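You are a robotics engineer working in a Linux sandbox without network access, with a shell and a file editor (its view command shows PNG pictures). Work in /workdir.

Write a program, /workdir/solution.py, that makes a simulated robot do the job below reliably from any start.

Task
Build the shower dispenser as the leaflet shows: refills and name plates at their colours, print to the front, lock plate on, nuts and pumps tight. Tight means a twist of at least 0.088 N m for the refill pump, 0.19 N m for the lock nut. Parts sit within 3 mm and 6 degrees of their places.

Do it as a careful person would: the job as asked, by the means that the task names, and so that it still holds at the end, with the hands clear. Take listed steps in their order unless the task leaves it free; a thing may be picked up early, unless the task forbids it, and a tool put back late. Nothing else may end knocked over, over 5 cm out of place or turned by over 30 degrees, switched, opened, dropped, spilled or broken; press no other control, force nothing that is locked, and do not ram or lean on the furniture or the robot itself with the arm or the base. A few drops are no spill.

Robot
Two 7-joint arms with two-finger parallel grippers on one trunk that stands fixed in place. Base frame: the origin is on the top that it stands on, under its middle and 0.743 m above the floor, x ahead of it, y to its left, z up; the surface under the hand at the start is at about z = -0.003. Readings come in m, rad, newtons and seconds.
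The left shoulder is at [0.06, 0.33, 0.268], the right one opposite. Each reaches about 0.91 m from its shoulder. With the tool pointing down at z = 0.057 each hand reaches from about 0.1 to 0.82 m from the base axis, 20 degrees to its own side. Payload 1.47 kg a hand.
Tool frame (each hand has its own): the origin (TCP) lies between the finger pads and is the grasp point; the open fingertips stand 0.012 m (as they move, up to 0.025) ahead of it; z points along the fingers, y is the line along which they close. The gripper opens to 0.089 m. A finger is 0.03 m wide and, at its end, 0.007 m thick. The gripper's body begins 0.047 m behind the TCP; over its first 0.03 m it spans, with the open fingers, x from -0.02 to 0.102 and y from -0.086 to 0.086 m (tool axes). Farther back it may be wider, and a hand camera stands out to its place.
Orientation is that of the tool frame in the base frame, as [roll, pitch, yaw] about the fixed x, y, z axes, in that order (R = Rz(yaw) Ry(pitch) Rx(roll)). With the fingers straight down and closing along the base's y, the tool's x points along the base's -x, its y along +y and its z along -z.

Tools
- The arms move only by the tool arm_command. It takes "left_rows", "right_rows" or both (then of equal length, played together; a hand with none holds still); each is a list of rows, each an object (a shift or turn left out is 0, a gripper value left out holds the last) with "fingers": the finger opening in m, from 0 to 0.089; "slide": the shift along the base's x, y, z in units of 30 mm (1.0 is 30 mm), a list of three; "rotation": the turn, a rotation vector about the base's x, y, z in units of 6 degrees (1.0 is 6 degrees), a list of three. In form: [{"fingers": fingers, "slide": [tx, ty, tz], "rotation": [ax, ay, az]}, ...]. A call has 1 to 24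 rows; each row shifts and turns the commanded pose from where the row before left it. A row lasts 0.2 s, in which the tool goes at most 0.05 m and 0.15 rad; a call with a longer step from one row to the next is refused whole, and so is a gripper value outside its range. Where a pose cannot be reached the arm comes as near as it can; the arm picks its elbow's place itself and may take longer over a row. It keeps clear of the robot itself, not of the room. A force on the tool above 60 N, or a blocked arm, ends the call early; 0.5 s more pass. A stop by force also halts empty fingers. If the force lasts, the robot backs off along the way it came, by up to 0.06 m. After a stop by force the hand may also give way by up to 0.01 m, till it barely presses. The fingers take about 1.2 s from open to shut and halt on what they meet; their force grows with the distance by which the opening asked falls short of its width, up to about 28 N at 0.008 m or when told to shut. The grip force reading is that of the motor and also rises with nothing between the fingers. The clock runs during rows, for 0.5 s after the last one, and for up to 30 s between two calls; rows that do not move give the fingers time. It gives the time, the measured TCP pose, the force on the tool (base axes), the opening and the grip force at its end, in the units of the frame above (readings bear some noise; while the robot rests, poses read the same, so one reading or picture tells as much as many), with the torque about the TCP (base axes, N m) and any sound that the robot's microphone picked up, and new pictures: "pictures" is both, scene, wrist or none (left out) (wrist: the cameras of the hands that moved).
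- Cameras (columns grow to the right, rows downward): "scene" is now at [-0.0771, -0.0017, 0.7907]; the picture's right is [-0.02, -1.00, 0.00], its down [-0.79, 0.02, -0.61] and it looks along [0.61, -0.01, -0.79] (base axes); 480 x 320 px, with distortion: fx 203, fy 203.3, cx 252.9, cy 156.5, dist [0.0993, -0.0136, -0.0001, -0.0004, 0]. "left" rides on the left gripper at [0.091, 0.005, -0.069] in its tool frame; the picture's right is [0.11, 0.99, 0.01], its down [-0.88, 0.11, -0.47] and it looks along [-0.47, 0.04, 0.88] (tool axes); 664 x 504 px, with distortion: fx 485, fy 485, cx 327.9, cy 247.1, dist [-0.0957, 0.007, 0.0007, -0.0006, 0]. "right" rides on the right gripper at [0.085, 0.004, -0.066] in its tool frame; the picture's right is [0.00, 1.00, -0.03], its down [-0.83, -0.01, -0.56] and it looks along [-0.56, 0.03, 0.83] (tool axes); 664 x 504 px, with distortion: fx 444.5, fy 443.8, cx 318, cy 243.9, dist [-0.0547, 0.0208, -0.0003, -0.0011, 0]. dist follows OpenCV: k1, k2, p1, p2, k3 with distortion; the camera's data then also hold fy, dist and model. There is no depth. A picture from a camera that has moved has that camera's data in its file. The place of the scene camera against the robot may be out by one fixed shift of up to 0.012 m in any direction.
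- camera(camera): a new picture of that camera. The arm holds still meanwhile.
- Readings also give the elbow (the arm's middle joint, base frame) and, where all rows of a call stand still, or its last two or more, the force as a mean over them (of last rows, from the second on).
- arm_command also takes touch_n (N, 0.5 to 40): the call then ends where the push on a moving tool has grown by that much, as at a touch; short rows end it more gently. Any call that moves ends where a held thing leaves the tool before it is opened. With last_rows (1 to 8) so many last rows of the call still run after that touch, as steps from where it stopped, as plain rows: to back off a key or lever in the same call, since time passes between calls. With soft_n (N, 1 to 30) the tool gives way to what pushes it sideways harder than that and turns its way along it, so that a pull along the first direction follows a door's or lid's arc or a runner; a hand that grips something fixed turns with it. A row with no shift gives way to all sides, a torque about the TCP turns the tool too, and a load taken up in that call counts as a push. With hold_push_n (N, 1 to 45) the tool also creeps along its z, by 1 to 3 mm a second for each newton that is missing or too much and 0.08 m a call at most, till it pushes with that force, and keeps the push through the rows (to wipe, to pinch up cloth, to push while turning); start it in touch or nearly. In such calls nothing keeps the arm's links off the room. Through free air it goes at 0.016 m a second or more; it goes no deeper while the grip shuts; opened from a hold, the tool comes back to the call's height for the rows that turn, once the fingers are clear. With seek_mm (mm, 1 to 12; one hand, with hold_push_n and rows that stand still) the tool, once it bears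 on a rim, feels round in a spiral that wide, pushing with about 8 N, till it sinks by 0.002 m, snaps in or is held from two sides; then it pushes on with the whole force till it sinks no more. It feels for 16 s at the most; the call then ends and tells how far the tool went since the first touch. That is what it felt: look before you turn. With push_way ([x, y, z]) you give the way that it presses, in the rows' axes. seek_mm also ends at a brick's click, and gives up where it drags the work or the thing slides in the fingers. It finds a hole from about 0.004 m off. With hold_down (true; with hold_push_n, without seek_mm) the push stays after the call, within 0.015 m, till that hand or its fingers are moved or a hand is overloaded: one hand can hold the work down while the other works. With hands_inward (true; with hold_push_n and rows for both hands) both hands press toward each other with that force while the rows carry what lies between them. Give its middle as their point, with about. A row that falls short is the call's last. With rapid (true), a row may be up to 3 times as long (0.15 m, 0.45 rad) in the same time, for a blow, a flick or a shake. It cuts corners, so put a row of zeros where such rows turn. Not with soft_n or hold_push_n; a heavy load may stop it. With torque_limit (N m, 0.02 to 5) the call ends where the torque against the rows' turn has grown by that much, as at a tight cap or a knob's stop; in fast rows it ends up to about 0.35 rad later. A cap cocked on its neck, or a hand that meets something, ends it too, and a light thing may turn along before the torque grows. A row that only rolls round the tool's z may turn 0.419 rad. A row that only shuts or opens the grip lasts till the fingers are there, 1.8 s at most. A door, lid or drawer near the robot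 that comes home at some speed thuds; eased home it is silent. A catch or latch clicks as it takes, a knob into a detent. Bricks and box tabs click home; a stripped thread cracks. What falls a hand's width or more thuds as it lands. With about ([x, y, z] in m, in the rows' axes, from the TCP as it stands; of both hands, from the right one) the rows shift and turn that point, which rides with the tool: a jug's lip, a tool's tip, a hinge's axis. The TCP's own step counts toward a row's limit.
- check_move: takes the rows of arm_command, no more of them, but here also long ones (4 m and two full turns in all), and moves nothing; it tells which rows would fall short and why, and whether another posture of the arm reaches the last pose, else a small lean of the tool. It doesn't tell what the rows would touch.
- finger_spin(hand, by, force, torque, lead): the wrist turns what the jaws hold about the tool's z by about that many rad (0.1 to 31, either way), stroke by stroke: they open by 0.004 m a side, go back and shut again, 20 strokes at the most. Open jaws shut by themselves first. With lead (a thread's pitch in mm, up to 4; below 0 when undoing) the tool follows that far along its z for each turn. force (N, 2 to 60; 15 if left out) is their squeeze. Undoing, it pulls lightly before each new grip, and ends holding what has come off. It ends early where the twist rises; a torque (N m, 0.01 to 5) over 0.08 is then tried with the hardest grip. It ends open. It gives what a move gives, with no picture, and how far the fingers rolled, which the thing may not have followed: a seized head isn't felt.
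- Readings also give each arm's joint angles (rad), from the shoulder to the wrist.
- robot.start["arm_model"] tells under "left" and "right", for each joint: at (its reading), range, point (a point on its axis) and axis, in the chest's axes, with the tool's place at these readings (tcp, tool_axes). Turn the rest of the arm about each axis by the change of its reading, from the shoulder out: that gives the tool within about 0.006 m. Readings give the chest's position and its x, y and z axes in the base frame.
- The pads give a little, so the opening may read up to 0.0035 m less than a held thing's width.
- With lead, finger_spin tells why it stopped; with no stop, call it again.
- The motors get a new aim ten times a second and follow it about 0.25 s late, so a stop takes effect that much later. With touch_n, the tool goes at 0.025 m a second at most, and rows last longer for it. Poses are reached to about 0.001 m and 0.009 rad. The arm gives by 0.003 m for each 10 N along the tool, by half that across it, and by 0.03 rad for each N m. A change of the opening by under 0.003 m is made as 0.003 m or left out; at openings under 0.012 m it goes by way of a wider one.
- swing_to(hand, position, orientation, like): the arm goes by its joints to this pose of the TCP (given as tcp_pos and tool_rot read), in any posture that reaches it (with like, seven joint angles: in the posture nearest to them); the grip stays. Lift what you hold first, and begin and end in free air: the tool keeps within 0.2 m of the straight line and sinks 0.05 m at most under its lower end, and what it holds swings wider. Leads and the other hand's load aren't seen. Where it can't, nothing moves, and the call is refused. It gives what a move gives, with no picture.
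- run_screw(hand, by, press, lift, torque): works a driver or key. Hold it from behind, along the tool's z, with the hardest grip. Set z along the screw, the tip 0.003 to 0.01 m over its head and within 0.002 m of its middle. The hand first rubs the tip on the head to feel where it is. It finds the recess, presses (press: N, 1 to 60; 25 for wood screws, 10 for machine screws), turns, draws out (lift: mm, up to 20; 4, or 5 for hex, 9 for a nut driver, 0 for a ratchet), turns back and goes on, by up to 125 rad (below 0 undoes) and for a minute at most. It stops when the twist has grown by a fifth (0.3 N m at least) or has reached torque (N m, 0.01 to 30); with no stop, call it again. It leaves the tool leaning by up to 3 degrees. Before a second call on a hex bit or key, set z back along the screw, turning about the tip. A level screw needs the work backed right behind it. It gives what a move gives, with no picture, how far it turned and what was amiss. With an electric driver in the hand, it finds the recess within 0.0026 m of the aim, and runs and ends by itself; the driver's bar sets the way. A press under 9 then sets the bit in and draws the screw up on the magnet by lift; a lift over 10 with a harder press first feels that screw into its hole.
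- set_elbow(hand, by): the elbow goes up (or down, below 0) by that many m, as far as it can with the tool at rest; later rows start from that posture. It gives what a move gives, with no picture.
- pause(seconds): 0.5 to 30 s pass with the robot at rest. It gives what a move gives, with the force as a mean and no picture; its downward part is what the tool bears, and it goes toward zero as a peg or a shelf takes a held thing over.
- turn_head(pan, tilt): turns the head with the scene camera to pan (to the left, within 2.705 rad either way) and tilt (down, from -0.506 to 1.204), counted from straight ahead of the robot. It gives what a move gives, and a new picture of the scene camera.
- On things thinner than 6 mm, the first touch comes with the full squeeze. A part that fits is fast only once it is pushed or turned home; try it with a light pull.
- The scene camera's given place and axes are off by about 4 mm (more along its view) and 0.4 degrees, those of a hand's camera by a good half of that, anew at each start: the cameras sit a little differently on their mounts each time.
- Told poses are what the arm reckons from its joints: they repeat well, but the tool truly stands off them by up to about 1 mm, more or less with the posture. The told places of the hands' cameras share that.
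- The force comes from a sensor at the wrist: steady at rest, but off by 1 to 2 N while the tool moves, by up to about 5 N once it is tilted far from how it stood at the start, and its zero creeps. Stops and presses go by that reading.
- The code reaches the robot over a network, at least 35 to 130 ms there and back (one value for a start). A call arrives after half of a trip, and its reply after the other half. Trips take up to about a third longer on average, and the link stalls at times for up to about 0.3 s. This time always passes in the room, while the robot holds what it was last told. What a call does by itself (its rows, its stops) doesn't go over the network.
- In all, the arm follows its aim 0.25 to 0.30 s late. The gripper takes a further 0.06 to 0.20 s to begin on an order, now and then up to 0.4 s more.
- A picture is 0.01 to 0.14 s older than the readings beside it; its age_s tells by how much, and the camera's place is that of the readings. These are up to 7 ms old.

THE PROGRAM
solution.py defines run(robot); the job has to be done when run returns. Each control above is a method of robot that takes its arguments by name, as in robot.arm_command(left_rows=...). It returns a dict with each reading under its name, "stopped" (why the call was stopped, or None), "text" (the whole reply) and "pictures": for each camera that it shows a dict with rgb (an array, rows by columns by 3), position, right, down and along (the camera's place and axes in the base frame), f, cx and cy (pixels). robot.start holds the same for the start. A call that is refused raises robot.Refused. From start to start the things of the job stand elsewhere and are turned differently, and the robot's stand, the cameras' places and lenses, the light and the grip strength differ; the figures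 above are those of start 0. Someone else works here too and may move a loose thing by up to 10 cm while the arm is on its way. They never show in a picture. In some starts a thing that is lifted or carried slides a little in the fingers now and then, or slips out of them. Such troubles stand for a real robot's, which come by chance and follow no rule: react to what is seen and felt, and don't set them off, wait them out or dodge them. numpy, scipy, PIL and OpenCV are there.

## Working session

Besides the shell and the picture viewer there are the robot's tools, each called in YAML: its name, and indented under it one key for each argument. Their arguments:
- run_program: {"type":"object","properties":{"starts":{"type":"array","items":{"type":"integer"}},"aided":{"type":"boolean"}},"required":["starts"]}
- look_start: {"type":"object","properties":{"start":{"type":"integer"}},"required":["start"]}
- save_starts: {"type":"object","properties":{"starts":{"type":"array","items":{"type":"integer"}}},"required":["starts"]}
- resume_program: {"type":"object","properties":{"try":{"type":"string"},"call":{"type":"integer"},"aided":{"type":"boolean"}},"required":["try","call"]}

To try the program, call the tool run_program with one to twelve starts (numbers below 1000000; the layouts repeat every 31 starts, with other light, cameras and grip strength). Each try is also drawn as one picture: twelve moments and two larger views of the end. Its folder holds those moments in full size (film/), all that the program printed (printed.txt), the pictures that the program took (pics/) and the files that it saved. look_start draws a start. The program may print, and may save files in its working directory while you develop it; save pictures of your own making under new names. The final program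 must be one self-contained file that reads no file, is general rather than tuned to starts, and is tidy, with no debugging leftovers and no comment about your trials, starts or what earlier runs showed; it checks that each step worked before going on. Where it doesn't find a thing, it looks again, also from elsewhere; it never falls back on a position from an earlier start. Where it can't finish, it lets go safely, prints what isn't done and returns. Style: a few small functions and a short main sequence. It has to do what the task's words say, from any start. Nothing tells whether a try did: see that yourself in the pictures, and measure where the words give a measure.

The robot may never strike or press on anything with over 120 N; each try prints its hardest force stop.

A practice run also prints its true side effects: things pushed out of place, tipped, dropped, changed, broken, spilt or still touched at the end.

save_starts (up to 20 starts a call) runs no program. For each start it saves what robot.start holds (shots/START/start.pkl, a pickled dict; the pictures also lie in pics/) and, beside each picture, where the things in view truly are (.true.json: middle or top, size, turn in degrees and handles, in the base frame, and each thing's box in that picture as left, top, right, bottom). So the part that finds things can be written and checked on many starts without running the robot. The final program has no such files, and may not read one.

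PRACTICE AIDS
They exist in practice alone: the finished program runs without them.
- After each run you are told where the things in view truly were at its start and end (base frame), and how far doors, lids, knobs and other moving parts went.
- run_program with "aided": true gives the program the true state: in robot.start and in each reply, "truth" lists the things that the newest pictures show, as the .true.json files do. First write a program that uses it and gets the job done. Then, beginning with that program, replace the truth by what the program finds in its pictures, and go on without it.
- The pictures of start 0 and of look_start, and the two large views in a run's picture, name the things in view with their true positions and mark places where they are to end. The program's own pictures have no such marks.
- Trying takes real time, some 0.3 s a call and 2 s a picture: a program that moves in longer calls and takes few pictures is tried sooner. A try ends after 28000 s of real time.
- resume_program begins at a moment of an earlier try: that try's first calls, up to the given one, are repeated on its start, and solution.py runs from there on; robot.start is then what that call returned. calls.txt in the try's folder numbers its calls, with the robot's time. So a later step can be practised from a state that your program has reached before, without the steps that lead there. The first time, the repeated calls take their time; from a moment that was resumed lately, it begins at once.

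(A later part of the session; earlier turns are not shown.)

```bash
cd /workdir && cat build.sh && wc -l src/*.py && cat src/a_geometry.py src/b_parts.py
```

```text
#!/bin/sh
cd /workdir; cat src/*.py > solution.py; [ "$1" = final ] || cat dev/tail.py >> solution.py; python3 -m py_compile solution.py && wc -l solution.py; rm -rf __pycache__
  140 src/a_geometry.py
   55 src/b_parts.py
  310 src/c_vision.py
  139 src/d_arms.py
  191 src/e_bench.py
  428 src/f_handling.py
  127 src/g_job.py
 1390 total
"""Builds the shower dispenser: refills, name plates, lock plate, nuts, pumps.

Lengths are in mm and poses are 4x4 matrices in the base frame. A part's own
frame has z up and its front towards -y.
"""
from collections import namedtuple
from contextlib import suppress
from dataclasses import dataclass, replace
from itertools import islice, permutations, product

import cv2
import numpy as np
from numpy import pi
from numpy.linalg import inv, norm
from scipy.spatial.transform import Rotation

# ---------------------------------------------------------------- geometry

UP = np.array([0.0, 0.0, 1.0])

# An upright prism: middle, half sizes, height range, corner radius, rim radius.
Solid = namedtuple('Solid', 'x y hx hy z0 z1 r fillet hole', defaults=(0, 0, False))


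def rod(x, r, z0, z1, fillet=0, hole=False):
    return Solid(x, 0, r, r, z0, z1, r, fillet, hole)


def frame(x=0, y=0, z=0, rx=0, ry=0, rz=0):
    pose = np.eye(4)
    pose[:3, :3] = cv2.Rodrigues(np.array([rx, ry, rz], float))[0]
    pose[:3, 3] = x, y, z
    return pose


def apply(pose, points):
    return np.asarray(points) @ pose[:3, :3].T + pose[:3, 3]


def unit(v):
    return v / np.maximum(norm(v, axis=-1, keepdims=True), 1e-12)


def wrap(angle):
    return (angle + pi) % (2 * pi) - pi


def heading(v):
    return np.arctan2(v[1], v[0])


def turns(count):
    return np.arange(count) * 2 * pi / count


def turn_between(a, b):
    return Rotation.from_matrix(b[:3, :3] @ a[:3, :3].T).as_rotvec()


def solid_distance(s, points):
    a = np.abs(points[..., 0] - s.x) - (s.hx - s.r)
    b = np.abs(points[..., 1] - s.y) - (s.hy - s.r)
    side = np.hypot(np.maximum(a, 0), np.maximum(b, 0)) + np.minimum(np.maximum(a, b), 0) - s.r
    end = np.maximum(s.z0 - points[..., 2], points[..., 2] - s.z1)
    return np.hypot(np.maximum(side, 0), np.maximum(end, 0)) + np.minimum(np.maximum(side, end), 0)


def hidden(shape, points, eye):
    """Which of the points the shape hides from the eye."""
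    result = np.zeros(len(points), bool)
    rays = eye - points + 1e-6
    for s in shape:
        if not s.hole:
            box = np.array([[s.x - s.hx, s.y - s.hy, s.z0], [s.x + s.hx, s.y + s.hy, s.z1]])
            cuts = (box[:, None] - points) / rays
            enter, leave = np.maximum(cuts.min(0).max(1), 0), np.minimum(cuts.max(0).min(1), 1)
            k = np.flatnonzero(enter < leave)
            inside = points[k] + rays[k] * np.linspace(enter[k], leave[k], 7)[1:-1, :, None]
            result[k] |= (solid_distance(s, inside) < -0.2 - 0.45 * s.fillet).any(0)
    return result


CORNERS = np.array([[1, 1, 0], [-1, 1, 0], [-1, -1, 0], [1, -1, 0]])


def spread(length, gap):
    count = int(np.ceil(length / gap))
    return (np.arange(count) + 0.5) / max(count, 1)


def ring(s, gap):
    """All round a solid: the middle of the nearest corner's arc, and the way out from there."""
    corners = CORNERS * [s.hx - s.r, s.hy - s.r, 0] + [s.x, s.y, 0]
    steps = []
    for q, (a, b) in enumerate(zip(corners, np.roll(corners, -1, 0))):
        steps += [(a, q + t) for t in spread(s.r * 2, gap)]
        steps += [(a + (b - a) * t, q + 1) for t in spread(norm(b - a), gap)]
    core, quarter = map(np.array, zip(*steps))
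    return core, np.stack([np.cos(quarter * pi / 2), np.sin(quarter * pi / 2), 0 * quarter], 1)


def surface(s):
    """Points all over a solid."""
    core, out = ring(s, 3)
    rim, middle = core + out * s.r, np.array([s.x, s.y, 0])
    walls = [rim + UP * z for z in np.linspace(s.z0, s.z1, 2 + int((s.z1 - s.z0) / 12))]
    return np.vstack(walls + [middle + (rim - middle)[::3] * t + UP * s.z1 for t in spread(s.hy, 15)])


def rim_edges(s, eye, gap):
    """Points and tangents of a solid's upper and lower rim as the eye sees them."""
    core, out = ring(s, gap)
    along = np.cross(UP, out)
    for z, up in ((s.z1, 1), (s.z0, -1))[:1 if s.hole else 2]:
        points = core + out * (s.r - s.fillet) + UP * (z - up * s.fillet)
        normal = unit(np.cross(along, points - eye))
        normal *= np.sign(np.sum(normal * (out + up * UP), 1))[:, None]
        keep = (s.fillet < 1.5) | (normal[:, 2] * up > -0.1) & (np.sum(normal * out, 1) > -0.1)
        yield (points + normal * s.fillet)[keep], along[keep]


def side_edges(s, eye, gap):
    """Points and tangents of a solid's upright edges as the eye sees them."""
    height = s.z1 - s.z0 - 2 * s.fillet
    line = np.outer(s.z0 + s.fillet + height * spread(height, gap), UP)
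    for corner in CORNERS:
        core = corner * [s.hx - s.r, s.hy - s.r, 0] + [s.x, s.y, 0]
        side = unit(np.cross(UP, core - eye))
        side *= np.sign(side @ corner)
        if not s.hole and (s.r < 1.5 or (side * corner >= 0).all()):
            yield line + core + side * s.r, 0 * line + UP


def outline(shape, eye, gap, edges=(rim_edges, side_edges)):
    pieces = [piece for s in shape for kind in edges for piece in kind(s, eye, gap)]
    points, tangents = map(np.vstack, zip(*pieces))
    seen = ~hidden(shape, points, eye)
    return points[seen], tangents[seen]


# ---------------------------------------------------------------- the parts, at nominal size

BAYS, POSTS = (-56, 0, 56), (-97.4, 97.4)
DECK, SLOT_Y, SLOT_TOP, POCKET_TOP, POST_TOP, STUD_TOP = 13, -53.6, 25.3, 32.8, 112.1, 133
NUT_SEAT, PUMP_SEAT = POST_TOP + 5, 107.3
SHAPES = {
    'stand': [Solid(0, -13.9, 110.8, 53.9, 3.3, DECK, 2, 2)]
    + [Solid(x, 0, 26.3, 26.3, DECK, POCKET_TOP) for x in BAYS]
    + [Solid(x, 0, 23.4, 23.4, DECK, POCKET_TOP, hole=True) for x in BAYS]
    + [Solid(x, SLOT_Y, 25.15, 6, DECK, SLOT_TOP) for x in BAYS]
    + [Solid(x, SLOT_Y, 22.15, 2.95, DECK, SLOT_TOP, hole=True) for x in BAYS]
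    + [rod(x, 6.73, DECK, POST_TOP) for x in POSTS]
    + [rod(x, 3.95, POST_TOP, STUD_TOP, 1) for x in POSTS],
    'refill': [Solid(0, 0, 22.6, 22.6, 0, 98.3, 5.5, 5.5), rod(0, 11.7, 98.3, 117.1),
               rod(0, 7.6, 50, 117.1, hole=True)],
    'name plate': [Solid(0, 0, 21.4, 2.2, 0, 30.9, 0.3, 0.3)],
    'lock plate': [Solid(0, 0, 110.4, 19.6, 0, 4.7)]
    + [rod(x, 13.15, 0, 4.7, hole=True) for x in BAYS]
    + [rod(x, 4.25, 0, 4.7, hole=True) for x in POSTS],
    'nut': [rod(0, 12.7, 0, 14.4), rod(0, 4.6, 0, 14.4, hole=True)],
    'pump': [rod(0, 15.2, 0, 16.6, 0.7), rod(0, 10.6, 30.3, 39.8, 0.5), rod(0, 3.9, 16.6, 30.3),
             rod(0, 2.5, -50, 0), Solid(0, -13.6, 2.7, 9.7, 32.7, 38.5, 2.6, 2.6)],
    'name plate holder': [Solid(0, 0, 26, 6, -2, 11)],
    'pump holder': [rod(0, 10.8, -54, -1)],
    'leaflet': [Solid(0, 146, 210, 146, 0, 3)],
}
SURFACES = {kind: np.vstack([surface(s) for s in shape if not s.hole]) for kind, shape in SHAPES.items()}
# Hue, its tolerance, and the least saturation.
COLOURS = {'orange': (24, 13, 0.45), 'purple': (276, 35, 0.22), 'teal': (179, 24, 0.28), 'brass': (40, 13, 0.4)}
TAGS = ('orange', 'purple', 'teal')
# The heights of the lines of print on a part's front.
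PRINT = {'refill': (31, 42.3, 58.5, 84.6), 'name plate': (20.6,)}
# How often a shape repeats in a full turn.
SYMMETRY = {'refill': 4, 'name plate': 2, 'lock plate': 2, 'nut': 24}
# The height above the table at which a part is laid out; the ways and the heights at which it may rest after a fall.
LAID_OUT = {'refill': 3.5, 'lock plate': 15.5, 'pump': 56, 'name plate': 3, 'nut': 3}
LYING = {kind: frame(z=SHAPES[kind][0].hy, rx=-pi / 2) for kind in ('refill', 'pump', 'name plate', 'nut')}
FALLEN = {kind: [frame(), rest] for kind, rest in LYING.items()} | {
    'lock plate': [frame()], 'pump': [LYING['pump'] @ frame(rz=roll) for roll in turns(3)]}
LANDINGS = {'refill': (2, DECK, POCKET_TOP), 'name plate': (2, DECK, SLOT_TOP + 3), 'lock plate': (2, DECK, STUD_TOP - 2),
            'nut': (2, DECK, NUT_SEAT), 'pump': (2, DECK)}
# How a part is held: the tool's yaws and pitches against it; the height of the fingertips and the
# width there while it stands; the same, and the gap under the fingers, while it lies; the heights
# above its seat at which it enters and is let go; and how far it has to go straight up to be free.
Hold = namedtuple('Hold', 'yaws pitches standing lying entry release rise')
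HOLDS = {
    'refill': Hold(turns(4), (0, 0.2, -0.2), (66, 45.2), (50, 45.2, 12.5), 20, 0, 125),
    'name plate': Hold(turns(2) - pi / 2, (0, 0.1, -0.1, 0.25, -0.25), (19, 43), (2, 43, 0.7), 12.5, 6.5, 30),
    'lock plate': Hold(turns(2), (0,), (-7, 39.2), None, 21, 8, 35),
    'nut': Hold(turns(24), (0, 0.2, -0.2, -0.5, -0.9), (2, 26), (1, 26, 0.7), 16, 7, 30),
    'pump': Hold(np.add.outer(turns(2) - pi / 2, [0, -0.25, 0.25]).ravel(), (0,), (21, 21.2), (-4, 30.4, 0.7), 13, 6.7, 70),
}
# For turning a part: the height of the fingertips, the opening that clears it all round, and the twist (N m) that is tight.
Thread = namedtuple('Thread', 'tips opening twist')
THREADS = {'nut': Thread(3, 32, 0.19), 'pump': Thread(27, 49, 0.088)}
```

```bash
cd /workdir && cat src/d_arms.py
```

```text
# ---------------------------------------------------------------- the arms

WIDE_OPEN, WRIST_RANGE = 89, 2.6
# An arm keeps its wrist within these distances of its shoulder, and turns outwards by no more than this.
NEAREST, FARTHEST, OUTWARDS = 225, 641, 0.22
UPPER_ARM, FOREARM = 298, 351


def down(yaw, pitch=0):
    """The tool pointing down, with its camera on the side yaw and its body leaning that way by pitch."""
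    return frame(rz=yaw) @ frame(ry=pitch) @ frame(rx=pi)


def hand_shape(width):
    """Boxes round the hand, in the tool frame: fingers, links, body, cable, camera, wrist."""
    w, t = width / 2, fingertip(width)
    finger = [(15, 7, t - 45, t), (8, 13, t - 45, t - 8), (8, 24, t - 66, t - 36), (8, 38, t - 80, t - 50), (8, 53, t - 92, t - 62)]
    return [Solid(0, side * (w + thick / 2), hx, thick / 2, z0, z1) for hx, thick, z0, z1 in finger for side in (-1, 1)] + [
        Solid(0, 0, 24, 53, -120, -47), Solid(-28, 0, 28, 16, -120, -83),
        Solid(91, 0, 21, 25, -120, -59), Solid(0, 0, 45, 53, -290, -120)]


HAND_CORNERS = np.array([(s.x + x, y, s.z1) for s in hand_shape(0)[-4:] for x in (-s.hx, s.hx) for y in (-s.hy, s.hy)])


class Dropped(Setback):
    """The hand has lost its load."""


class NoWay(Setback):
    """The robot has refused a move."""


class Arm:
    def __init__(self, robot, name, side):
        self.robot, self.name, self.side = robot, name, side
        self.shoulder = np.array([60, 330 * side, 268])
        self.home = frame(285, 370 * side, 560) @ down(0.8 * side)
        self.mount_error, self.grey = np.eye(4), np.ones(3)
        self.load = self.picked_at = None  # what it holds (in the tool frame), and where that came from
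        self.read(robot.start)
        self.aim = self.pose

    def read(self, reply):
        place, angles, width, torque = (reply[f'{self.name}_{key}'] for key in ('tcp_pos', 'tool_rot', 'width', 'ft_torque'))
        self.pose = frame(*np.multiply(place, 1000), *Rotation.from_euler('xyz', angles).as_rotvec())
        self.width, self.twist = 1000 * width, torque[2]

    def call(self, control, **arguments):
        try:
            reply = getattr(self.robot, control)(**arguments)
        except self.robot.Refused as refusal:
            self.aim = self.pose
            raise NoWay(refusal) from None
        self.read(reply)
        if reply['stopped']:
            self.aim = self.pose
        if self.load and (self.width < 15 or 'left the tool' in (reply['stopped'] or '')):
            lost, self.load = self.load, None
            raise Dropped(f'the {lost} slipped out of the fingers')
        return reply['stopped']

    def rows(self, rows, **options):
        for first in range(0, len(rows), 24):
            if stopped := self.call('arm_command', **{f'{self.name}_rows': rows[first:first + 24]}, **options):
                return stopped

    def push(self, *poses, **options):
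        """Goes through the poses in straight lines. Tells what stopped it, if anything did."""
        rows = []
        for a, b in zip((self.aim,) + poses, poses):
            shift, turn = (b - a)[:3, 3] / 30, np.degrees(turn_between(a, b)) / 6
            count = int(max(norm(shift), norm(turn)) + 0.999)
            rows += [{'slide': list(shift / count), 'rotation': list(turn / count)} for _ in range(count)]
        self.aim = poses[-1]
        return self.rows(rows, **options)

    def move(self, *poses, **options):
        """Goes through free air, and makes up for what it falls short."""
        for way, tolerance in ((poses, 1.6), (poses[-1:], 5)):
            if stopped := self.push(*way, **options):
                raise Setback(stopped)
            if norm((self.pose - self.aim)[:3, 3]) < tolerance:
                return
            self.aim = self.pose
        raise Setback(f'the {self.name} arm fell short')

    def roll(self, angle, rate, **options):
        count = int(np.ceil(abs(angle) / rate))
        self.aim = self.aim @ frame(rz=-angle)
        return self.rows([{'rotation': [0, 0, np.degrees(angle / count) / 6]} for _ in range(count)], **options)

    def grip(self, width):
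        if abs(width - self.width) > 1:
            self.rows([{'fingers': width / 1000}])

    def swing(self, pose):
        posture = [-self.side * self.bearing(pose), 0.2, 0, 1.8, 0, 1, self.side * np.clip(self.wrist(pose), -3, 3)]
        angles = Rotation.from_matrix(pose[:3, :3]).as_euler('xyz')
        self.aim = pose
        if stopped := self.call('swing_to', hand=self.name, position=list(pose[:3, 3] / 1000),
                                orientation=list(angles), like=posture):
            raise Setback(stopped)
        if pose[2, 2] > -0.95:
            self.call('set_elbow', hand=self.name, by=0.1)

    def picture(self):
        self.call('pause', seconds=0.5)
        return View(self.robot.camera(camera=self.name)['pictures'][self.name], self)

    def bearing(self, pose):
        return heading(apply(pose, -247 * UP) - self.shoulder)

    def wrist(self, pose):
        """The angle of the last joint, counter-clockwise from above."""
        return wrap(heading(pose[:, 1]) + pi / 2 - self.bearing(pose))

    def wrist_place(self, pose):
        return apply(pose, [*76 * unit(apply(inv(pose), self.shoulder)[:2]), -247])

    def stretch(self, pose):
        return norm(self.wrist_place(pose) - self.shoulder)

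    def passes(self, pose, thing):
        """Whether the arm, with its elbow up, keeps clear of the thing."""
        wrist, stretch = self.wrist_place(pose), self.stretch(pose)
        way = unit(wrist - self.shoulder)
        rise = np.arccos(min(1, (UPPER_ARM ** 2 - FOREARM ** 2 + stretch ** 2) / (2 * stretch * UPPER_ARM)))
        elbow = self.shoulder + UPPER_ARM * (np.cos(rise) * way + np.sin(rise) * unit(UP - way * way[2]))
        return thing.distance(elbow) > 88 and thing.distance(np.linspace(elbow, [self.shoulder, wrist], 12)).min() > 55

    def within_reach(self, pose, margin=0):
        for _ in range(6):
            outwards = (apply(pose, -247 * UP) - self.shoulder)[:2]
            excess = max(0, self.stretch(pose) + margin - FARTHEST) + min(0, norm(outwards) - NEAREST)
            pose = frame(*-excess * unit(outwards)) @ pose
        return pose
```

```bash
cd /workdir && cat src/f_handling.py
```

```text
# ---------------------------------------------------------------- choosing a grasp

# A seat is a pose against its mate; a grasp is the tool's pose against the part.
Job = namedtuple('Job', 'part mate seat')
Plan = namedtuple('Plan', 'arm part grasp width ease mate seat', defaults=(0, None, None))


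def grasp_at(lowest, width, yaw, pitch=0, aside=0):
    """The grasp whose fingertips come down to that height of the part, that far beside its axis."""
    return frame(rz=yaw) @ frame(aside, 0, lowest + 15 * abs(np.sin(pitch))) @ down(0, pitch) @ frame(z=-fingertip(width))


def side_up(part):
    """The side of a lying part that faces up."""
    side = heading(part.pose[2])
    return np.round(side / (pi / 2)) * pi / 2 if part.kind in PRINT else side


def standing_hold(bench, part):
    tips, width = np.multiply(HOLDS[part.kind].standing, part.size)
    return max(tips, min(0.7, bench.table + 5 - part.place[2])), width


def slanted_grasps(part, sides):
    """Grasps that serve both while the part stands and while it lies with one of these sides up."""
    tips, width, gap = np.multiply(HOLDS[part.kind].lying, part.size)
    for side, (yaw, pitch) in product(sides, ((0, 0.6), (pi, 0.6 - pi / 2), (0, pi / 2), (pi, -pi / 2))):
        depth = min(12, part.shape[0].hy - 15 * np.cos(pitch) - gap)
        yield frame(rz=side) @ frame(x=-depth) @ grasp_at(tips, width, yaw, pitch), width


def grasps(bench, part):
    """The grasps for a part as it rests now, each with the part's width there."""
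    hold = HOLDS[part.kind]
    if part.upright:
        tips, width = standing_hold(bench, part)
        return [(grasp_at(tips, width, yaw, pitch, -9 * pitch), width) for yaw, pitch in product(hold.yaws, hold.pitches)]
    if part.flipped().upright:
        flip = inv(part.pose) @ part.flipped().pose
        return [(flip @ grasp, width) for grasp, width in slanted_grasps(part, hold.yaws)]
    return list(slanted_grasps(part, [side_up(part)]))


def makeshift_grasps(bench, part):
    """Grasps that only serve to put the part elsewhere: off its middle, aslant, or end to end."""
    hold, body = HOLDS[part.kind], part.shape[0]
    if part.flipped().upright or part.kind == 'pump':
        return list(slanted_grasps(part, turns(12))) if part.upright else []
    if part.upright:
        ground, (tips, width) = frame(), standing_hold(bench, part)
        spans = [(yaw, width, body.hx + body.hy - width / 2 - body.r) for yaw in hold.yaws]
    else:
        ground = frame(rz=side_up(part)) @ frame(-body.hy, 0, body.z1 / 2, ry=pi / 2)
        _, width, tips = np.multiply(hold.lying, part.size)
        spans = [(yaw, width, body.z1 / 2) for yaw in (0, pi)]
        spans += [(yaw, body.z1, body.hx - body.r) for yaw in (-pi / 2, pi / 2) if body.z1 < WIDE_OPEN]
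    return [(ground @ grasp_at(tips, width, yaw, pitch, shift * length - 9 * pitch), width)
            for (yaw, width, length), shift, pitch in product(spans, (0, -0.65, 0.65), (0, -0.3, 0.3, -0.6))]


def jaw_room(bench, plan, pose):
    """How much room the hand has round the part at that pose, and with which opening."""
    way = bench.way_up(plan.arm, pose @ plan.grasp, plan.part.at(inv(plan.grasp)))
    options = [(-np.inf, 0)]
    for play in (12, 5, 2.2):
        if play > max(options)[0]:
            gap = clearance(hand_shape(plan.width + 2 * play), way, bench.others(plan.part) + bench.fixtures)
            options.append((min(play, gap), plan.width + 2 * play))
    return max(options)


def ease(bench, plan, pose):
    """How well the arm can hold the part at that pose."""
    arm, tool = plan.arm, pose @ plan.grasp
    if (tool[2, 2] > -0.45 or abs(tool[2, 1]) > 0.5 or apply(tool, HAND_CORNERS)[:, 2].min() < bench.table + 10
            or arm.stretch(frame(z=HOLDS[plan.part.kind].rise) @ tool) > FARTHEST or not arm.passes(tool, bench.leaflet)):
        return -np.inf
    room = jaw_room(bench, plan, pose)[0]
    strain = 15 * max(0, abs(arm.wrist(tool)) - WRIST_RANGE) + 10 * norm(tool[:2, 2]) + (arm.stretch(tool) / 450) ** 4
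    return room - strain if room > 1.5 else -np.inf


def comes_alone(bench, plan):
    """Whether no other loose thing gets between the jaws or hangs over the part."""
    neighbours = [thing for thing in bench.loose if thing is not plan.part]
    way = [frame(z=z) @ plan.part.pose for z in range(0, 100, 5)]
    return (clearance(hand_shape(0), [pose @ plan.grasp for pose in way[::5]], neighbours) > 1
            and clearance(hand_shape(plan.width), [way[0] @ plan.grasp], bench.fixtures) > 1
            and clearance(plan.part.shape[:1], way[4:], neighbours) > -1)


def ways_to_take(bench, part, options, arms):
    """Plans to take the part where it is, the easiest first."""
    def rated(plan):
        tool = part.pose @ plan.grasp
        misses = sum(norm((tool - miss) @ [0, 0, 24, 1]) < 6 and abs(tool[:, 1] @ miss[:, 1]) > 0.9 for miss in bench.missed)
        lever = norm((apply(tool, 24 * UP) - part.core().mean(0))[:2])
        return plan._replace(ease=ease(bench, plan, part.pose) - 12 * misses - 0.1 * lever if misses < 2 else -np.inf)

    plans = sorted((rated(Plan(arm, part, *option)) for arm, option in product(arms, options)), key=lambda plan: -plan.ease)
    return (plan for plan in plans if plan.ease > -np.inf and comes_alone(bench, plan))


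def easiest(plans):
    return max((plan for plan in plans if plan.ease > -np.inf), key=lambda plan: plan.ease, default=None)


def choose(bench, takes, mate, seats):
    """The easiest way from one of the takes to one of the seats, if there is any."""
    known = {}

    def rated(plan, seat):
        key = plan.arm, *np.round(seat @ plan.grasp, 2).flat
        if key not in known:
            known[key] = ease(bench, plan, mate.pose @ seat)
        from_behind = plan.part.kind == 'name plate' and plan.grasp[1, 0] > 0.9
        return plan._replace(mate=mate, seat=seat, ease=plan.ease + known[key] - 8 * from_behind)

    return easiest(rated(plan, seat) for plan, seat in product(takes, seats))


def arms_for(bench, job):
    """The arms that may do the job: to turn a part, an arm has to reach it from straight above."""
    above = job.mate.pose @ job.seat @ grasp_at(*HOLDS[job.part.kind].standing, 0)
    near, far = sorted(bench.arms, key=lambda arm: arm.stretch(above))
    return [near] if job.part.kind in THREADS and far.stretch(above) > FARTHEST else [near, far]


def releases(bench, job):
    """The poses against its mate in which a part may be let go."""
    kind = job.part.kind
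    yaws = [bench.pump_turn] if kind == 'pump' else [0] if kind in PRINT else turns(SYMMETRY[kind])
    return [job.seat @ frame(z=HOLDS[kind].release * job.part.size, rz=yaw) for yaw in yaws]


def to_seat(bench, parts, job):
    takes = [plan for part in parts if part.upright
             for plan in ways_to_take(bench, part, grasps(bench, part), arms_for(bench, job))]
    return choose(bench, takes, job.mate, releases(bench, job))


def best_takes(bench, part):
    takes = list(islice(ways_to_take(bench, part, grasps(bench, part) + makeshift_grasps(bench, part), bench.arms), 60))
    return [plan for plan in takes if plan.ease > takes[0].ease - 16]


def ways_to_lie(part):
    """How the part may be laid on the table; one that lies already keeps its upper side."""
    sides = turns(2) + pi / 2 if part.upright or part.flipped().upright else [side_up(part)]
    return [LYING[part.kind] @ frame(rz=-side - pi / 2) for side in sides if part.kind in LYING]


def to_spot(bench, takes, spot, rests, onward):
    """A way to rest the part on a spot of the table such that there is a way onward."""
    plans, part = [], takes[0].part
    for stance in (frame(rz=yaw) @ rest for yaw, rest in product(turns(8), rests)):
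        resting = part.at(spot.pose @ stance)
        if (clearance(part.shape, [resting.pose], bench.others() + bench.fixtures) > 15
                and (plan := choose(bench, takes, spot, [stance])) and (then := onward(resting))):
            plans.append(plan._replace(ease=plan.ease + then.ease))
    return easiest(plans)


def choose_relay(bench, part, job):
    """The next move with a part that cannot go straight to its seat: onto its feet, or else to where there is room for that."""
    def to_feet(takes, spot):
        if part.kind == 'pump':
            return choose(bench, takes, job.mate, [job.seat @ frame(z=12, rz=yaw) for yaw in turns(12)])
        return takes and to_spot(bench, takes, spot, [frame()], lambda standing: to_seat(bench, [standing], job))

    def to_room(takes, spot):
        return to_spot(bench, takes, spot, ways_to_lie(part), lambda laid: to_feet(best_takes(bench, laid), spot))

    if takes := best_takes(bench, part):
        return next(filter(None, (way(takes, spot) for spot, way in product(free_spots(bench), (to_feet, to_room)))), None)


def make_room(bench, part):
    """A move that takes the nearest loose thing away from a part that is hemmed in."""
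    gap, neighbour = min(((thing.distance(part.surface()).min(), thing) for thing in bench.loose if thing is not part),
                         key=lambda pair: pair[0], default=(np.inf, None))
    if gap > 60:
        return None
    inspect(bench, neighbour)
    rests = [frame()] if neighbour.upright and neighbour.kind != 'pump' else ways_to_lie(neighbour)
    if takes := best_takes(bench, neighbour):
        return next(filter(None, (to_spot(bench, takes, spot, rests, lambda laid: easiest(best_takes(bench, laid)))
                                  for spot in free_spots(bench) if norm(spot.place - part.place) > 150)), None)


# ---------------------------------------------------------------- handling

CREEP = np.arange(2.4, -2.6, -0.4)  # the last heights on the way into a seat


def find_front(part, views, others):
    """The part, turned so that its front is where its nozzle or its print is seen, if any is."""
    if part.kind == 'pump':
        return best(refine(part.at(part.pose @ frame(rz=yaw)), views, others, (1, 1, 1, 0, 0, 0.1), 2, part.pose) for yaw in turns(36))[0]
    if part.kind not in PRINT:
        return part
    twins = [part.at(part.pose @ frame(rz=yaw)) for yaw in turns(SYMMETRY[part.kind])]
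    twin, score = best((twin, lettering(twin, view, others)) for twin, view in product(twins, views))
    return twin if score > 0.05 else None


def inspect(bench, part):
    """Measures a loose part from opposite sides, and goes on round it until its front is seen."""
    arm = bench.left if part.place[1] > 0 else bench.right
    views, others = [], bench.others(part) + part.holders()
    first = heading(part.pose[:, 0]) + (3 * pi / 4 if part.kind == 'refill' else pi / 2)
    for turn in (0, pi / 2, pi / 4, -pi / 4):
        views += [bench.look(arm, part.core().mean(0), first + turn + side) for side in (0, pi)]
        seen, fit = best(settle(part, views, others, (0, 0.12, -0.12), slack) for slack in (5, 20))
        bench.mirages += [part.place] * int(fit < CLOSE_FIT)
        part.pose = confirm(seen, fit, CLOSE_FIT)
        if read := find_front(part, views, others):
            break
    if not read and part.kind == 'name plate':
        read = find_front(part.flipped(), views, bench.others(part))
    if not read and part.upright:
        raise Setback(f'no print is seen on the {part}')
    part.pose = (read or part).pose


def pick(bench, plan):
    arm, part, grasp, width = plan[:4]
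    opening = jaw_room(bench, plan, part.pose)[1]
    above = frame(z=part.surface()[:, 2].max() + 35 - (part.pose @ grasp)[2, 3])
    bench.travel(arm, part.pose @ grasp)
    arm.grip(opening)
    bench.missed.append(part.pose @ grasp)
    bench.descend(arm, above @ part.pose @ grasp)
    leeway = 3, 3, 0, 0, 0, 0.02 * (part.kind != 'nut')
    part.pose = confirm(*refine(part, [arm.picture()], bench.others(part) + part.holders(), sigma=leeway))
    arm.grip(min(opening, width + 10))
    arm.push(above @ part.pose @ grasp, part.pose @ grasp, touch_n=4)
    if (arm.pose - part.pose @ grasp)[2, 3] > 4.5:
        raise Setback(f'something is in the way to the {part}')
    arm.grip(0)
    if abs(arm.width - width) > 2.5:
        arm.grip(opening)
        raise Setback(f'the jaws did not close on the {part}')
    bench.missed.pop()
    x, _, z = apply(inv(arm.pose), (part.pose @ grasp)[:3, 3])
    arm.load, arm.picked_at = part.at(frame(x, 0, z) @ inv(grasp)), part.pose
    bench.loose.remove(part)


def see_load(bench, arm):
    """Sees how the load sits in the fingers. Returns the picture, with the load blanked out."""
    view = arm.picture()
    load, others = arm.load.at(arm.pose @ arm.load.pose), bench.others()
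    pivot = frame(*apply(arm.pose, 15 * UP), rz=heading(arm.pose[:, 1]) - pi / 2)
    yaw = 0.02 if load.kind in ('name plate', 'pump') else 0.003

    def fitted(drop, sigma, slack):
        seen, fit = refine(load.at(frame(z=-drop) @ load.pose), [view], others, sigma, slack, pivot)
        return seen, fit + 2 * lettering(seen, view, others) - 0.005 * min(10, norm(seen.place - load.place))

    sunk, sunk_fit = best(fitted(drop, (0.12, 0.25, 2, 0, 0.004, yaw), 1) for drop in range(-3, 19, 3))
    askew, askew_fit = best(fitted(drop, (2, 0.3, 3, 0, 0.07, yaw), 10) for drop in (0, 10, 22, 36))
    load = askew if askew_fit > max(FAIR_FIT, sunk_fit + 0.2) else sunk
    arm.load.pose = inv(arm.pose) @ load.pose
    view.blank(load.surface())
    return view


def let_go(bench, arm):
    """Opens the jaws as far as there is room. Returns the load as it was let go."""
    part, arm.load = arm.load.at(arm.pose @ arm.load.pose), None
    opening = jaw_room(bench, Plan(arm, part, inv(part.pose) @ arm.pose, arm.width), part.pose)[1]
    arm.grip(opening)
    return part


def set_down(bench, arm, pose):
    """Rests the load on whatever is under that pose."""
    bench.travel(arm, pose @ inv(arm.load.pose))
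    see_load(bench, arm)
    tool = pose @ inv(arm.load.pose)
    bench.descend(arm, frame(z=8) @ tool)
    arm.push(*(frame(z=z) @ tool for z in range(6, -8, -2)), touch_n=3)
    bench.loose.append(let_go(bench, arm))


def take_aim(bench, plan, views):
    views.append(see_load(bench, plan.arm))
    bench.sight_stand(views)
    if plan.mate is not bench.stand:
        plan.mate.pose = refine(plan.mate, views, bench.others(plan.mate), sigma=(1, 1, 0, 0, 0, 0), slack=2)[0].pose


def insert(bench, plan):
    """Lowers the load into its seat, feeling for it if need be. Returns it as it was let go."""
    arm, hold, views = plan.arm, HOLDS[plan.part.kind], []
    entry = (hold.entry - hold.release) * plan.part.size

    def tool(height):
        return frame(z=height) @ plan.mate.pose @ plan.seat @ inv(arm.load.pose)

    def stuck():
        return (arm.pose - tool(0))[2, 3] > max(0.35 * entry, 2)

    bench.travel(arm, min((tool(0) @ frame(y=aside) for aside in (-80, 80)), key=arm.stretch))
    take_aim(bench, plan, views)
    bench.travel(arm, tool(0))
    bench.descend(arm, tool(entry + 12))
    take_aim(bench, plan, views)
    arm.push(*map(tool, (entry + 6, entry + 3, entry, entry - 2, *CREEP)), touch_n=4)
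    if stuck():
        arm.rows([{}] * 4, hold_push_n=4, push_way=[0, 0, -1])
    if stuck():
        arm.rows([{}] * 2, hold_push_n=5, push_way=[0, 0, -1], seek_mm=3)
    if stuck() or norm((arm.pose - tool(0))[:2, 3]) > 5:
        raise Setback(f'the {plan.part} does not go into its seat')
    return let_go(bench, arm)


def check_seat(bench, arm, part):
    """Makes sure that the part is where its pose says. Returns its pose as it is seen."""
    views = [arm.picture()]
    for turn in (0.6, -0.6, None):
        seen, fit = best(refine(part.turned(yaw), views, bench.others(part), sigma=(1, 1, 0.5, 0, 0, 0.05))
                         for yaw in ((0, 0.1, -0.1) if part.kind == 'pump' else (0,)))
        if fit > FAIR_FIT and norm(seen.place - part.place) < 3:
            return seen.pose
        if turn:
            views.append(bench.look_from_front(arm, part.place, turn))
            bench.sight_stand(views[1:])
    raise Setback(f'the {part} is not in its place')


def find_seated(bench, job):
    """Counts the job's part as mounted, if it is seen to sit in its seat."""
    arm, part, others = arms_for(bench, job)[0], job.part, bench.others()
    views = [bench.look_from_front(arm, apply(job.mate.pose, job.seat[:3, 3]), turn) for turn in (0.8, 0, -0.8)]
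    bench.sight_stand(views)
    seat = job.mate.pose @ job.seat
    lifts = (0, HOLDS[part.kind].release * part.size) if part.kind in THREADS else (0,)
    seen, fit = best(refine(part.at(seat @ frame(z=lift, rz=yaw)), views, others, sigma=(1, 1, 1.5, 0, 0, 0.05), slack=2)
                     for lift, yaw in product(lifts, turns(24) if part.kind == 'pump' else (0,)))
    if fit > CLOSE_FIT and (part.kind not in PRINT or max(lettering(seen, view, others) for view in views) > 0.03):
        part.pose = frame(z=(seat - seen.pose)[2, 3]) @ seen.pose
        bench.mounted.append(part)


# ---------------------------------------------------------------- threads

UNDONE = 5.3 * pi  # this turn takes a tight pump off its thread


def turning_poses(part):
    tips, width = THREADS[part.kind].tips * part.size, HOLDS[part.kind].standing[1] * part.size
    return [part.pose @ grasp_at(tips, width, yaw) for yaw in HOLDS[part.kind].yaws]


def wind_up(arm, part, way):
    """Opens round a threaded part and winds the wrist up for a stroke: way 1 undoes it, -1 tightens it."""
    start = max(turning_poses(part), key=lambda tool: (-way * arm.wrist(tool) - WRIST_RANGE) % (2 * pi))
    turn = arm.wrist(start) - arm.wrist(arm.aim)
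    arm.grip(THREADS[part.kind].opening * part.size)
    arm.move(frame(z=1) @ arm.aim, start @ frame(rz=turn))
    arm.roll(turn, 0.4)
    return inv(arm.pose) @ part.pose


def tighten(arm, twist):
    """Turns on in small steps until the twist is well passed or the jaws slip. Tells whether it was passed."""
    arm.grip(0)
    most = -np.inf
    for _ in range(25):
        arm.roll(-0.025, 1)
        if (first := arm.twist) > twist:
            arm.call('pause', seconds=0.5)
            most = max(most, min(first, arm.twist + 0.01))
        if most > min(twist, arm.twist) + 0.07 or arm.wrist(arm.aim) < -WRIST_RANGE - 0.2:
            break
    return most > twist + 0.015


def screw(bench, arm, part):
    """Turns a part that has caught on its thread, stroke by stroke, until it is tight."""
    thread = THREADS[part.kind]
    hand = hand_shape(thread.opening * part.size + 6)
    start = max(turning_poses(part), key=lambda tool: clearance(hand, [tool], bench.others(part)) - abs(arm.wrist(tool)))
    bench.travel(arm, start)
    arm.grip(thread.opening * part.size + 6)
    bench.descend(arm, start)
    try:
        for _ in range(20):
            held, slack = wind_up(arm, part, -1), arm.twist
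            arm.grip(HOLDS[part.kind].standing[1] * part.size - 2)
            tight = arm.roll(-WRIST_RANGE - arm.wrist(arm.aim), 0.2, torque_limit=0.07) and tighten(arm, slack + thread.twist)
            part.pose = frame(*part.place, rz=heading((arm.pose @ held)[:, 0]))
            if tight:
                return
        raise Setback(f'the {part} does not get tight')
    finally:
        arm.grip(thread.opening * part.size)


def unscrew(arm, part, angle):
    while angle > 0:
        held = wind_up(arm, part, 1)
        stroke = min(angle, WRIST_RANGE - arm.wrist(arm.aim))
        arm.grip(0)
        arm.roll(stroke, 0.2)
        part.pose = frame(*part.place, rz=heading((arm.pose @ held)[:, 0]))
        angle -= stroke


def catch_anew(bench, arm, pump, pose):
    """Undoes a pump, lifts it just off its thread, and lets it catch again turned as in that pose."""
    opening = THREADS['pump'].opening * pump.size
    unscrew(arm, pump, UNDONE + (turn_between(pump.pose, pose)[2] - 0.4 - UNDONE) % (2 * pi))
    arm.grip(opening)
    undone = pump.at(pump.pose @ frame(z=HOLDS['pump'].release * pump.size - 1))
    pump.pose = frame(*pump.place, rz=heading(find_front(undone, [arm.picture()], bench.others(pump)).pose[:, 0]))
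    unscrew(arm, pump, turn_between(pump.pose, pose)[2] % (2 * pi))
    rest = arm.aim
    arm.move(frame(z=6) @ rest)
    arm.push(*(frame(z=z) @ rest for z in CREEP), touch_n=4)
    arm.grip(opening)
```

```bash
cd /workdir && cat src/g_job.py
```

```text
# ---------------------------------------------------------------- the job

def persist(tries, action, *arguments, unless=()):
    for left in reversed(range(tries)):
        try:
            return action(*arguments)
        except Setback as setback:
            if not left or isinstance(setback, unless):
                raise
            print(f'Once more, as {setback}.')


def fetch(bench, job, may_relay):
    """Picks up a part for the job, after resting it elsewhere if it has fallen over or is out of reach."""
    for _ in range(8):
        alike = [thing for thing in bench.loose if str(thing) == str(job.part)]
        if not alike:
            raise Setback(f'no {job.part} is to be seen')
        plan = to_seat(bench, alike, job)
        part = plan.part if plan else alike[-1]
        inspect(bench, part)
        if plan := to_seat(bench, [part], job):
            pick(bench, plan)
            return plan
        relay = (may_relay or not part.upright) and choose_relay(bench, part, job) or may_relay and make_room(bench, part)
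        if not relay:
            return None
        pick(bench, relay)
        set_down(bench, relay.arm, relay.mate.pose @ relay.seat)


def seat_part(bench, job, plan):
    released = persist(3, insert, bench, plan, unless=Dropped)
    job.part.pose = job.mate.pose @ frame(z=(job.seat - plan.seat)[2, 3]) @ plan.seat
    bench.mounted.append(job.part)
    if job.part.kind in THREADS:
        job.part.place[:2] = released.place[:2]
    else:
        check_seat(bench, plan.arm, job.part)


def fasten(bench, job):
    """Screws the part tight. A pump is started again from another angle until its nozzle ends up to the front."""
    part = job.part
    arm = min(arms_for(bench, job), key=lambda arm: norm(arm.pose[:3, 3] - part.place))
    for left in reversed(range(4)):
        start = part.pose
        persist(2, screw, bench, arm, part)
        part.pose = check_seat(bench, arm, part)
        if part.kind != 'pump' or not left or abs(turn_between(bench.stand.pose, part.pose)[2] + 0.015) < 0.06:
            return
        bench.pump_turn = turn_between(part.pose, start)[2]
        catch_anew(bench, arm, part, job.mate.pose @ frame(rz=bench.pump_turn))


def free_hands(bench):
    """Puts back what a hand still holds."""
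    for arm in bench.arms:
        if arm.load:
            with suppress(Setback):
                persist(3, set_down, bench, arm, arm.picked_at, unless=Dropped)
        if arm.load:
            let_go(bench, arm)


def take_stock(bench, job):
    """Frees the hands and looks at everything anew, first of all at the job's seat."""
    free_hands(bench)
    bench.mounted = [part for part in bench.mounted if part is not job.part]
    survey(bench)
    find_seated(bench, job)
    find_parts(bench)


def install(bench, job, may_relay):
    """Takes the job as far as it goes, from wherever an earlier setback left it."""
    if bench.in_doubt:
        take_stock(bench, job)
    bench.in_doubt = True
    if job.part not in bench.mounted and (plan := fetch(bench, job, may_relay)):
        seat_part(bench, job, plan)
    if job.part in bench.mounted:
        if job.part.kind in THREADS:
            fasten(bench, job)
        bench.wanted.remove(job.part)
    bench.in_doubt = False


def do_step(bench, jobs):
    """Fits the parts of one step of the leaflet, the farthest first; one that is hemmed in waits for the others."""
    jobs = sorted(jobs, key=lambda job: -norm((job.mate.pose @ job.seat)[:3, 3] - bench.left.shoulder))
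    for may_relay, job in product((False, False, True), jobs):
        if job.part in bench.wanted:
            persist(8, install, bench, job, may_relay)
    if any(job.part in bench.wanted for job in jobs):
        raise Setback(f'no hand can take a {jobs[0].part.kind} to its seat')


def leaflet_steps(stand, tags):
    def job(kind, colour, mate, *place):
        return Job(Thing(kind, frame(), stand.size, colour), mate, frame(*np.multiply(place, stand.size)))

    refills = [job('refill', tags[x], stand, x, 0, DECK) for x in BAYS]
    return [refills,
            [job('name plate', tags[x], stand, x, SLOT_Y, DECK) for x in BAYS],
            [job('lock plate', None, stand, 0, 0, POST_TOP)],
            [job('nut', 'brass', stand, x, 0, NUT_SEAT) for x in POSTS],
            [job('pump', None, refill.part, 0, 0, PUMP_SEAT) for refill in refills]]


def run(robot):
    bench = Bench(robot)
    try:
        tags = persist(3, get_bearings, bench)
        steps = leaflet_steps(bench.stand, tags)
        bench.wanted = [job.part for jobs in steps for job in jobs]
        persist(3, survey, bench)
        persist(3, find_parts, bench)
        for jobs in steps:
            do_step(bench, jobs)
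        print('The dispenser is built.')
    except Setback as setback:
        print(f'Stopped, as {setback}. Not fitted: {", ".join(map(str, bench.wanted)) or "all parts"}.')
    free_hands(bench)
    for arm in bench.arms:
        with suppress(Setback):
            persist(2, bench.park, arm)
```

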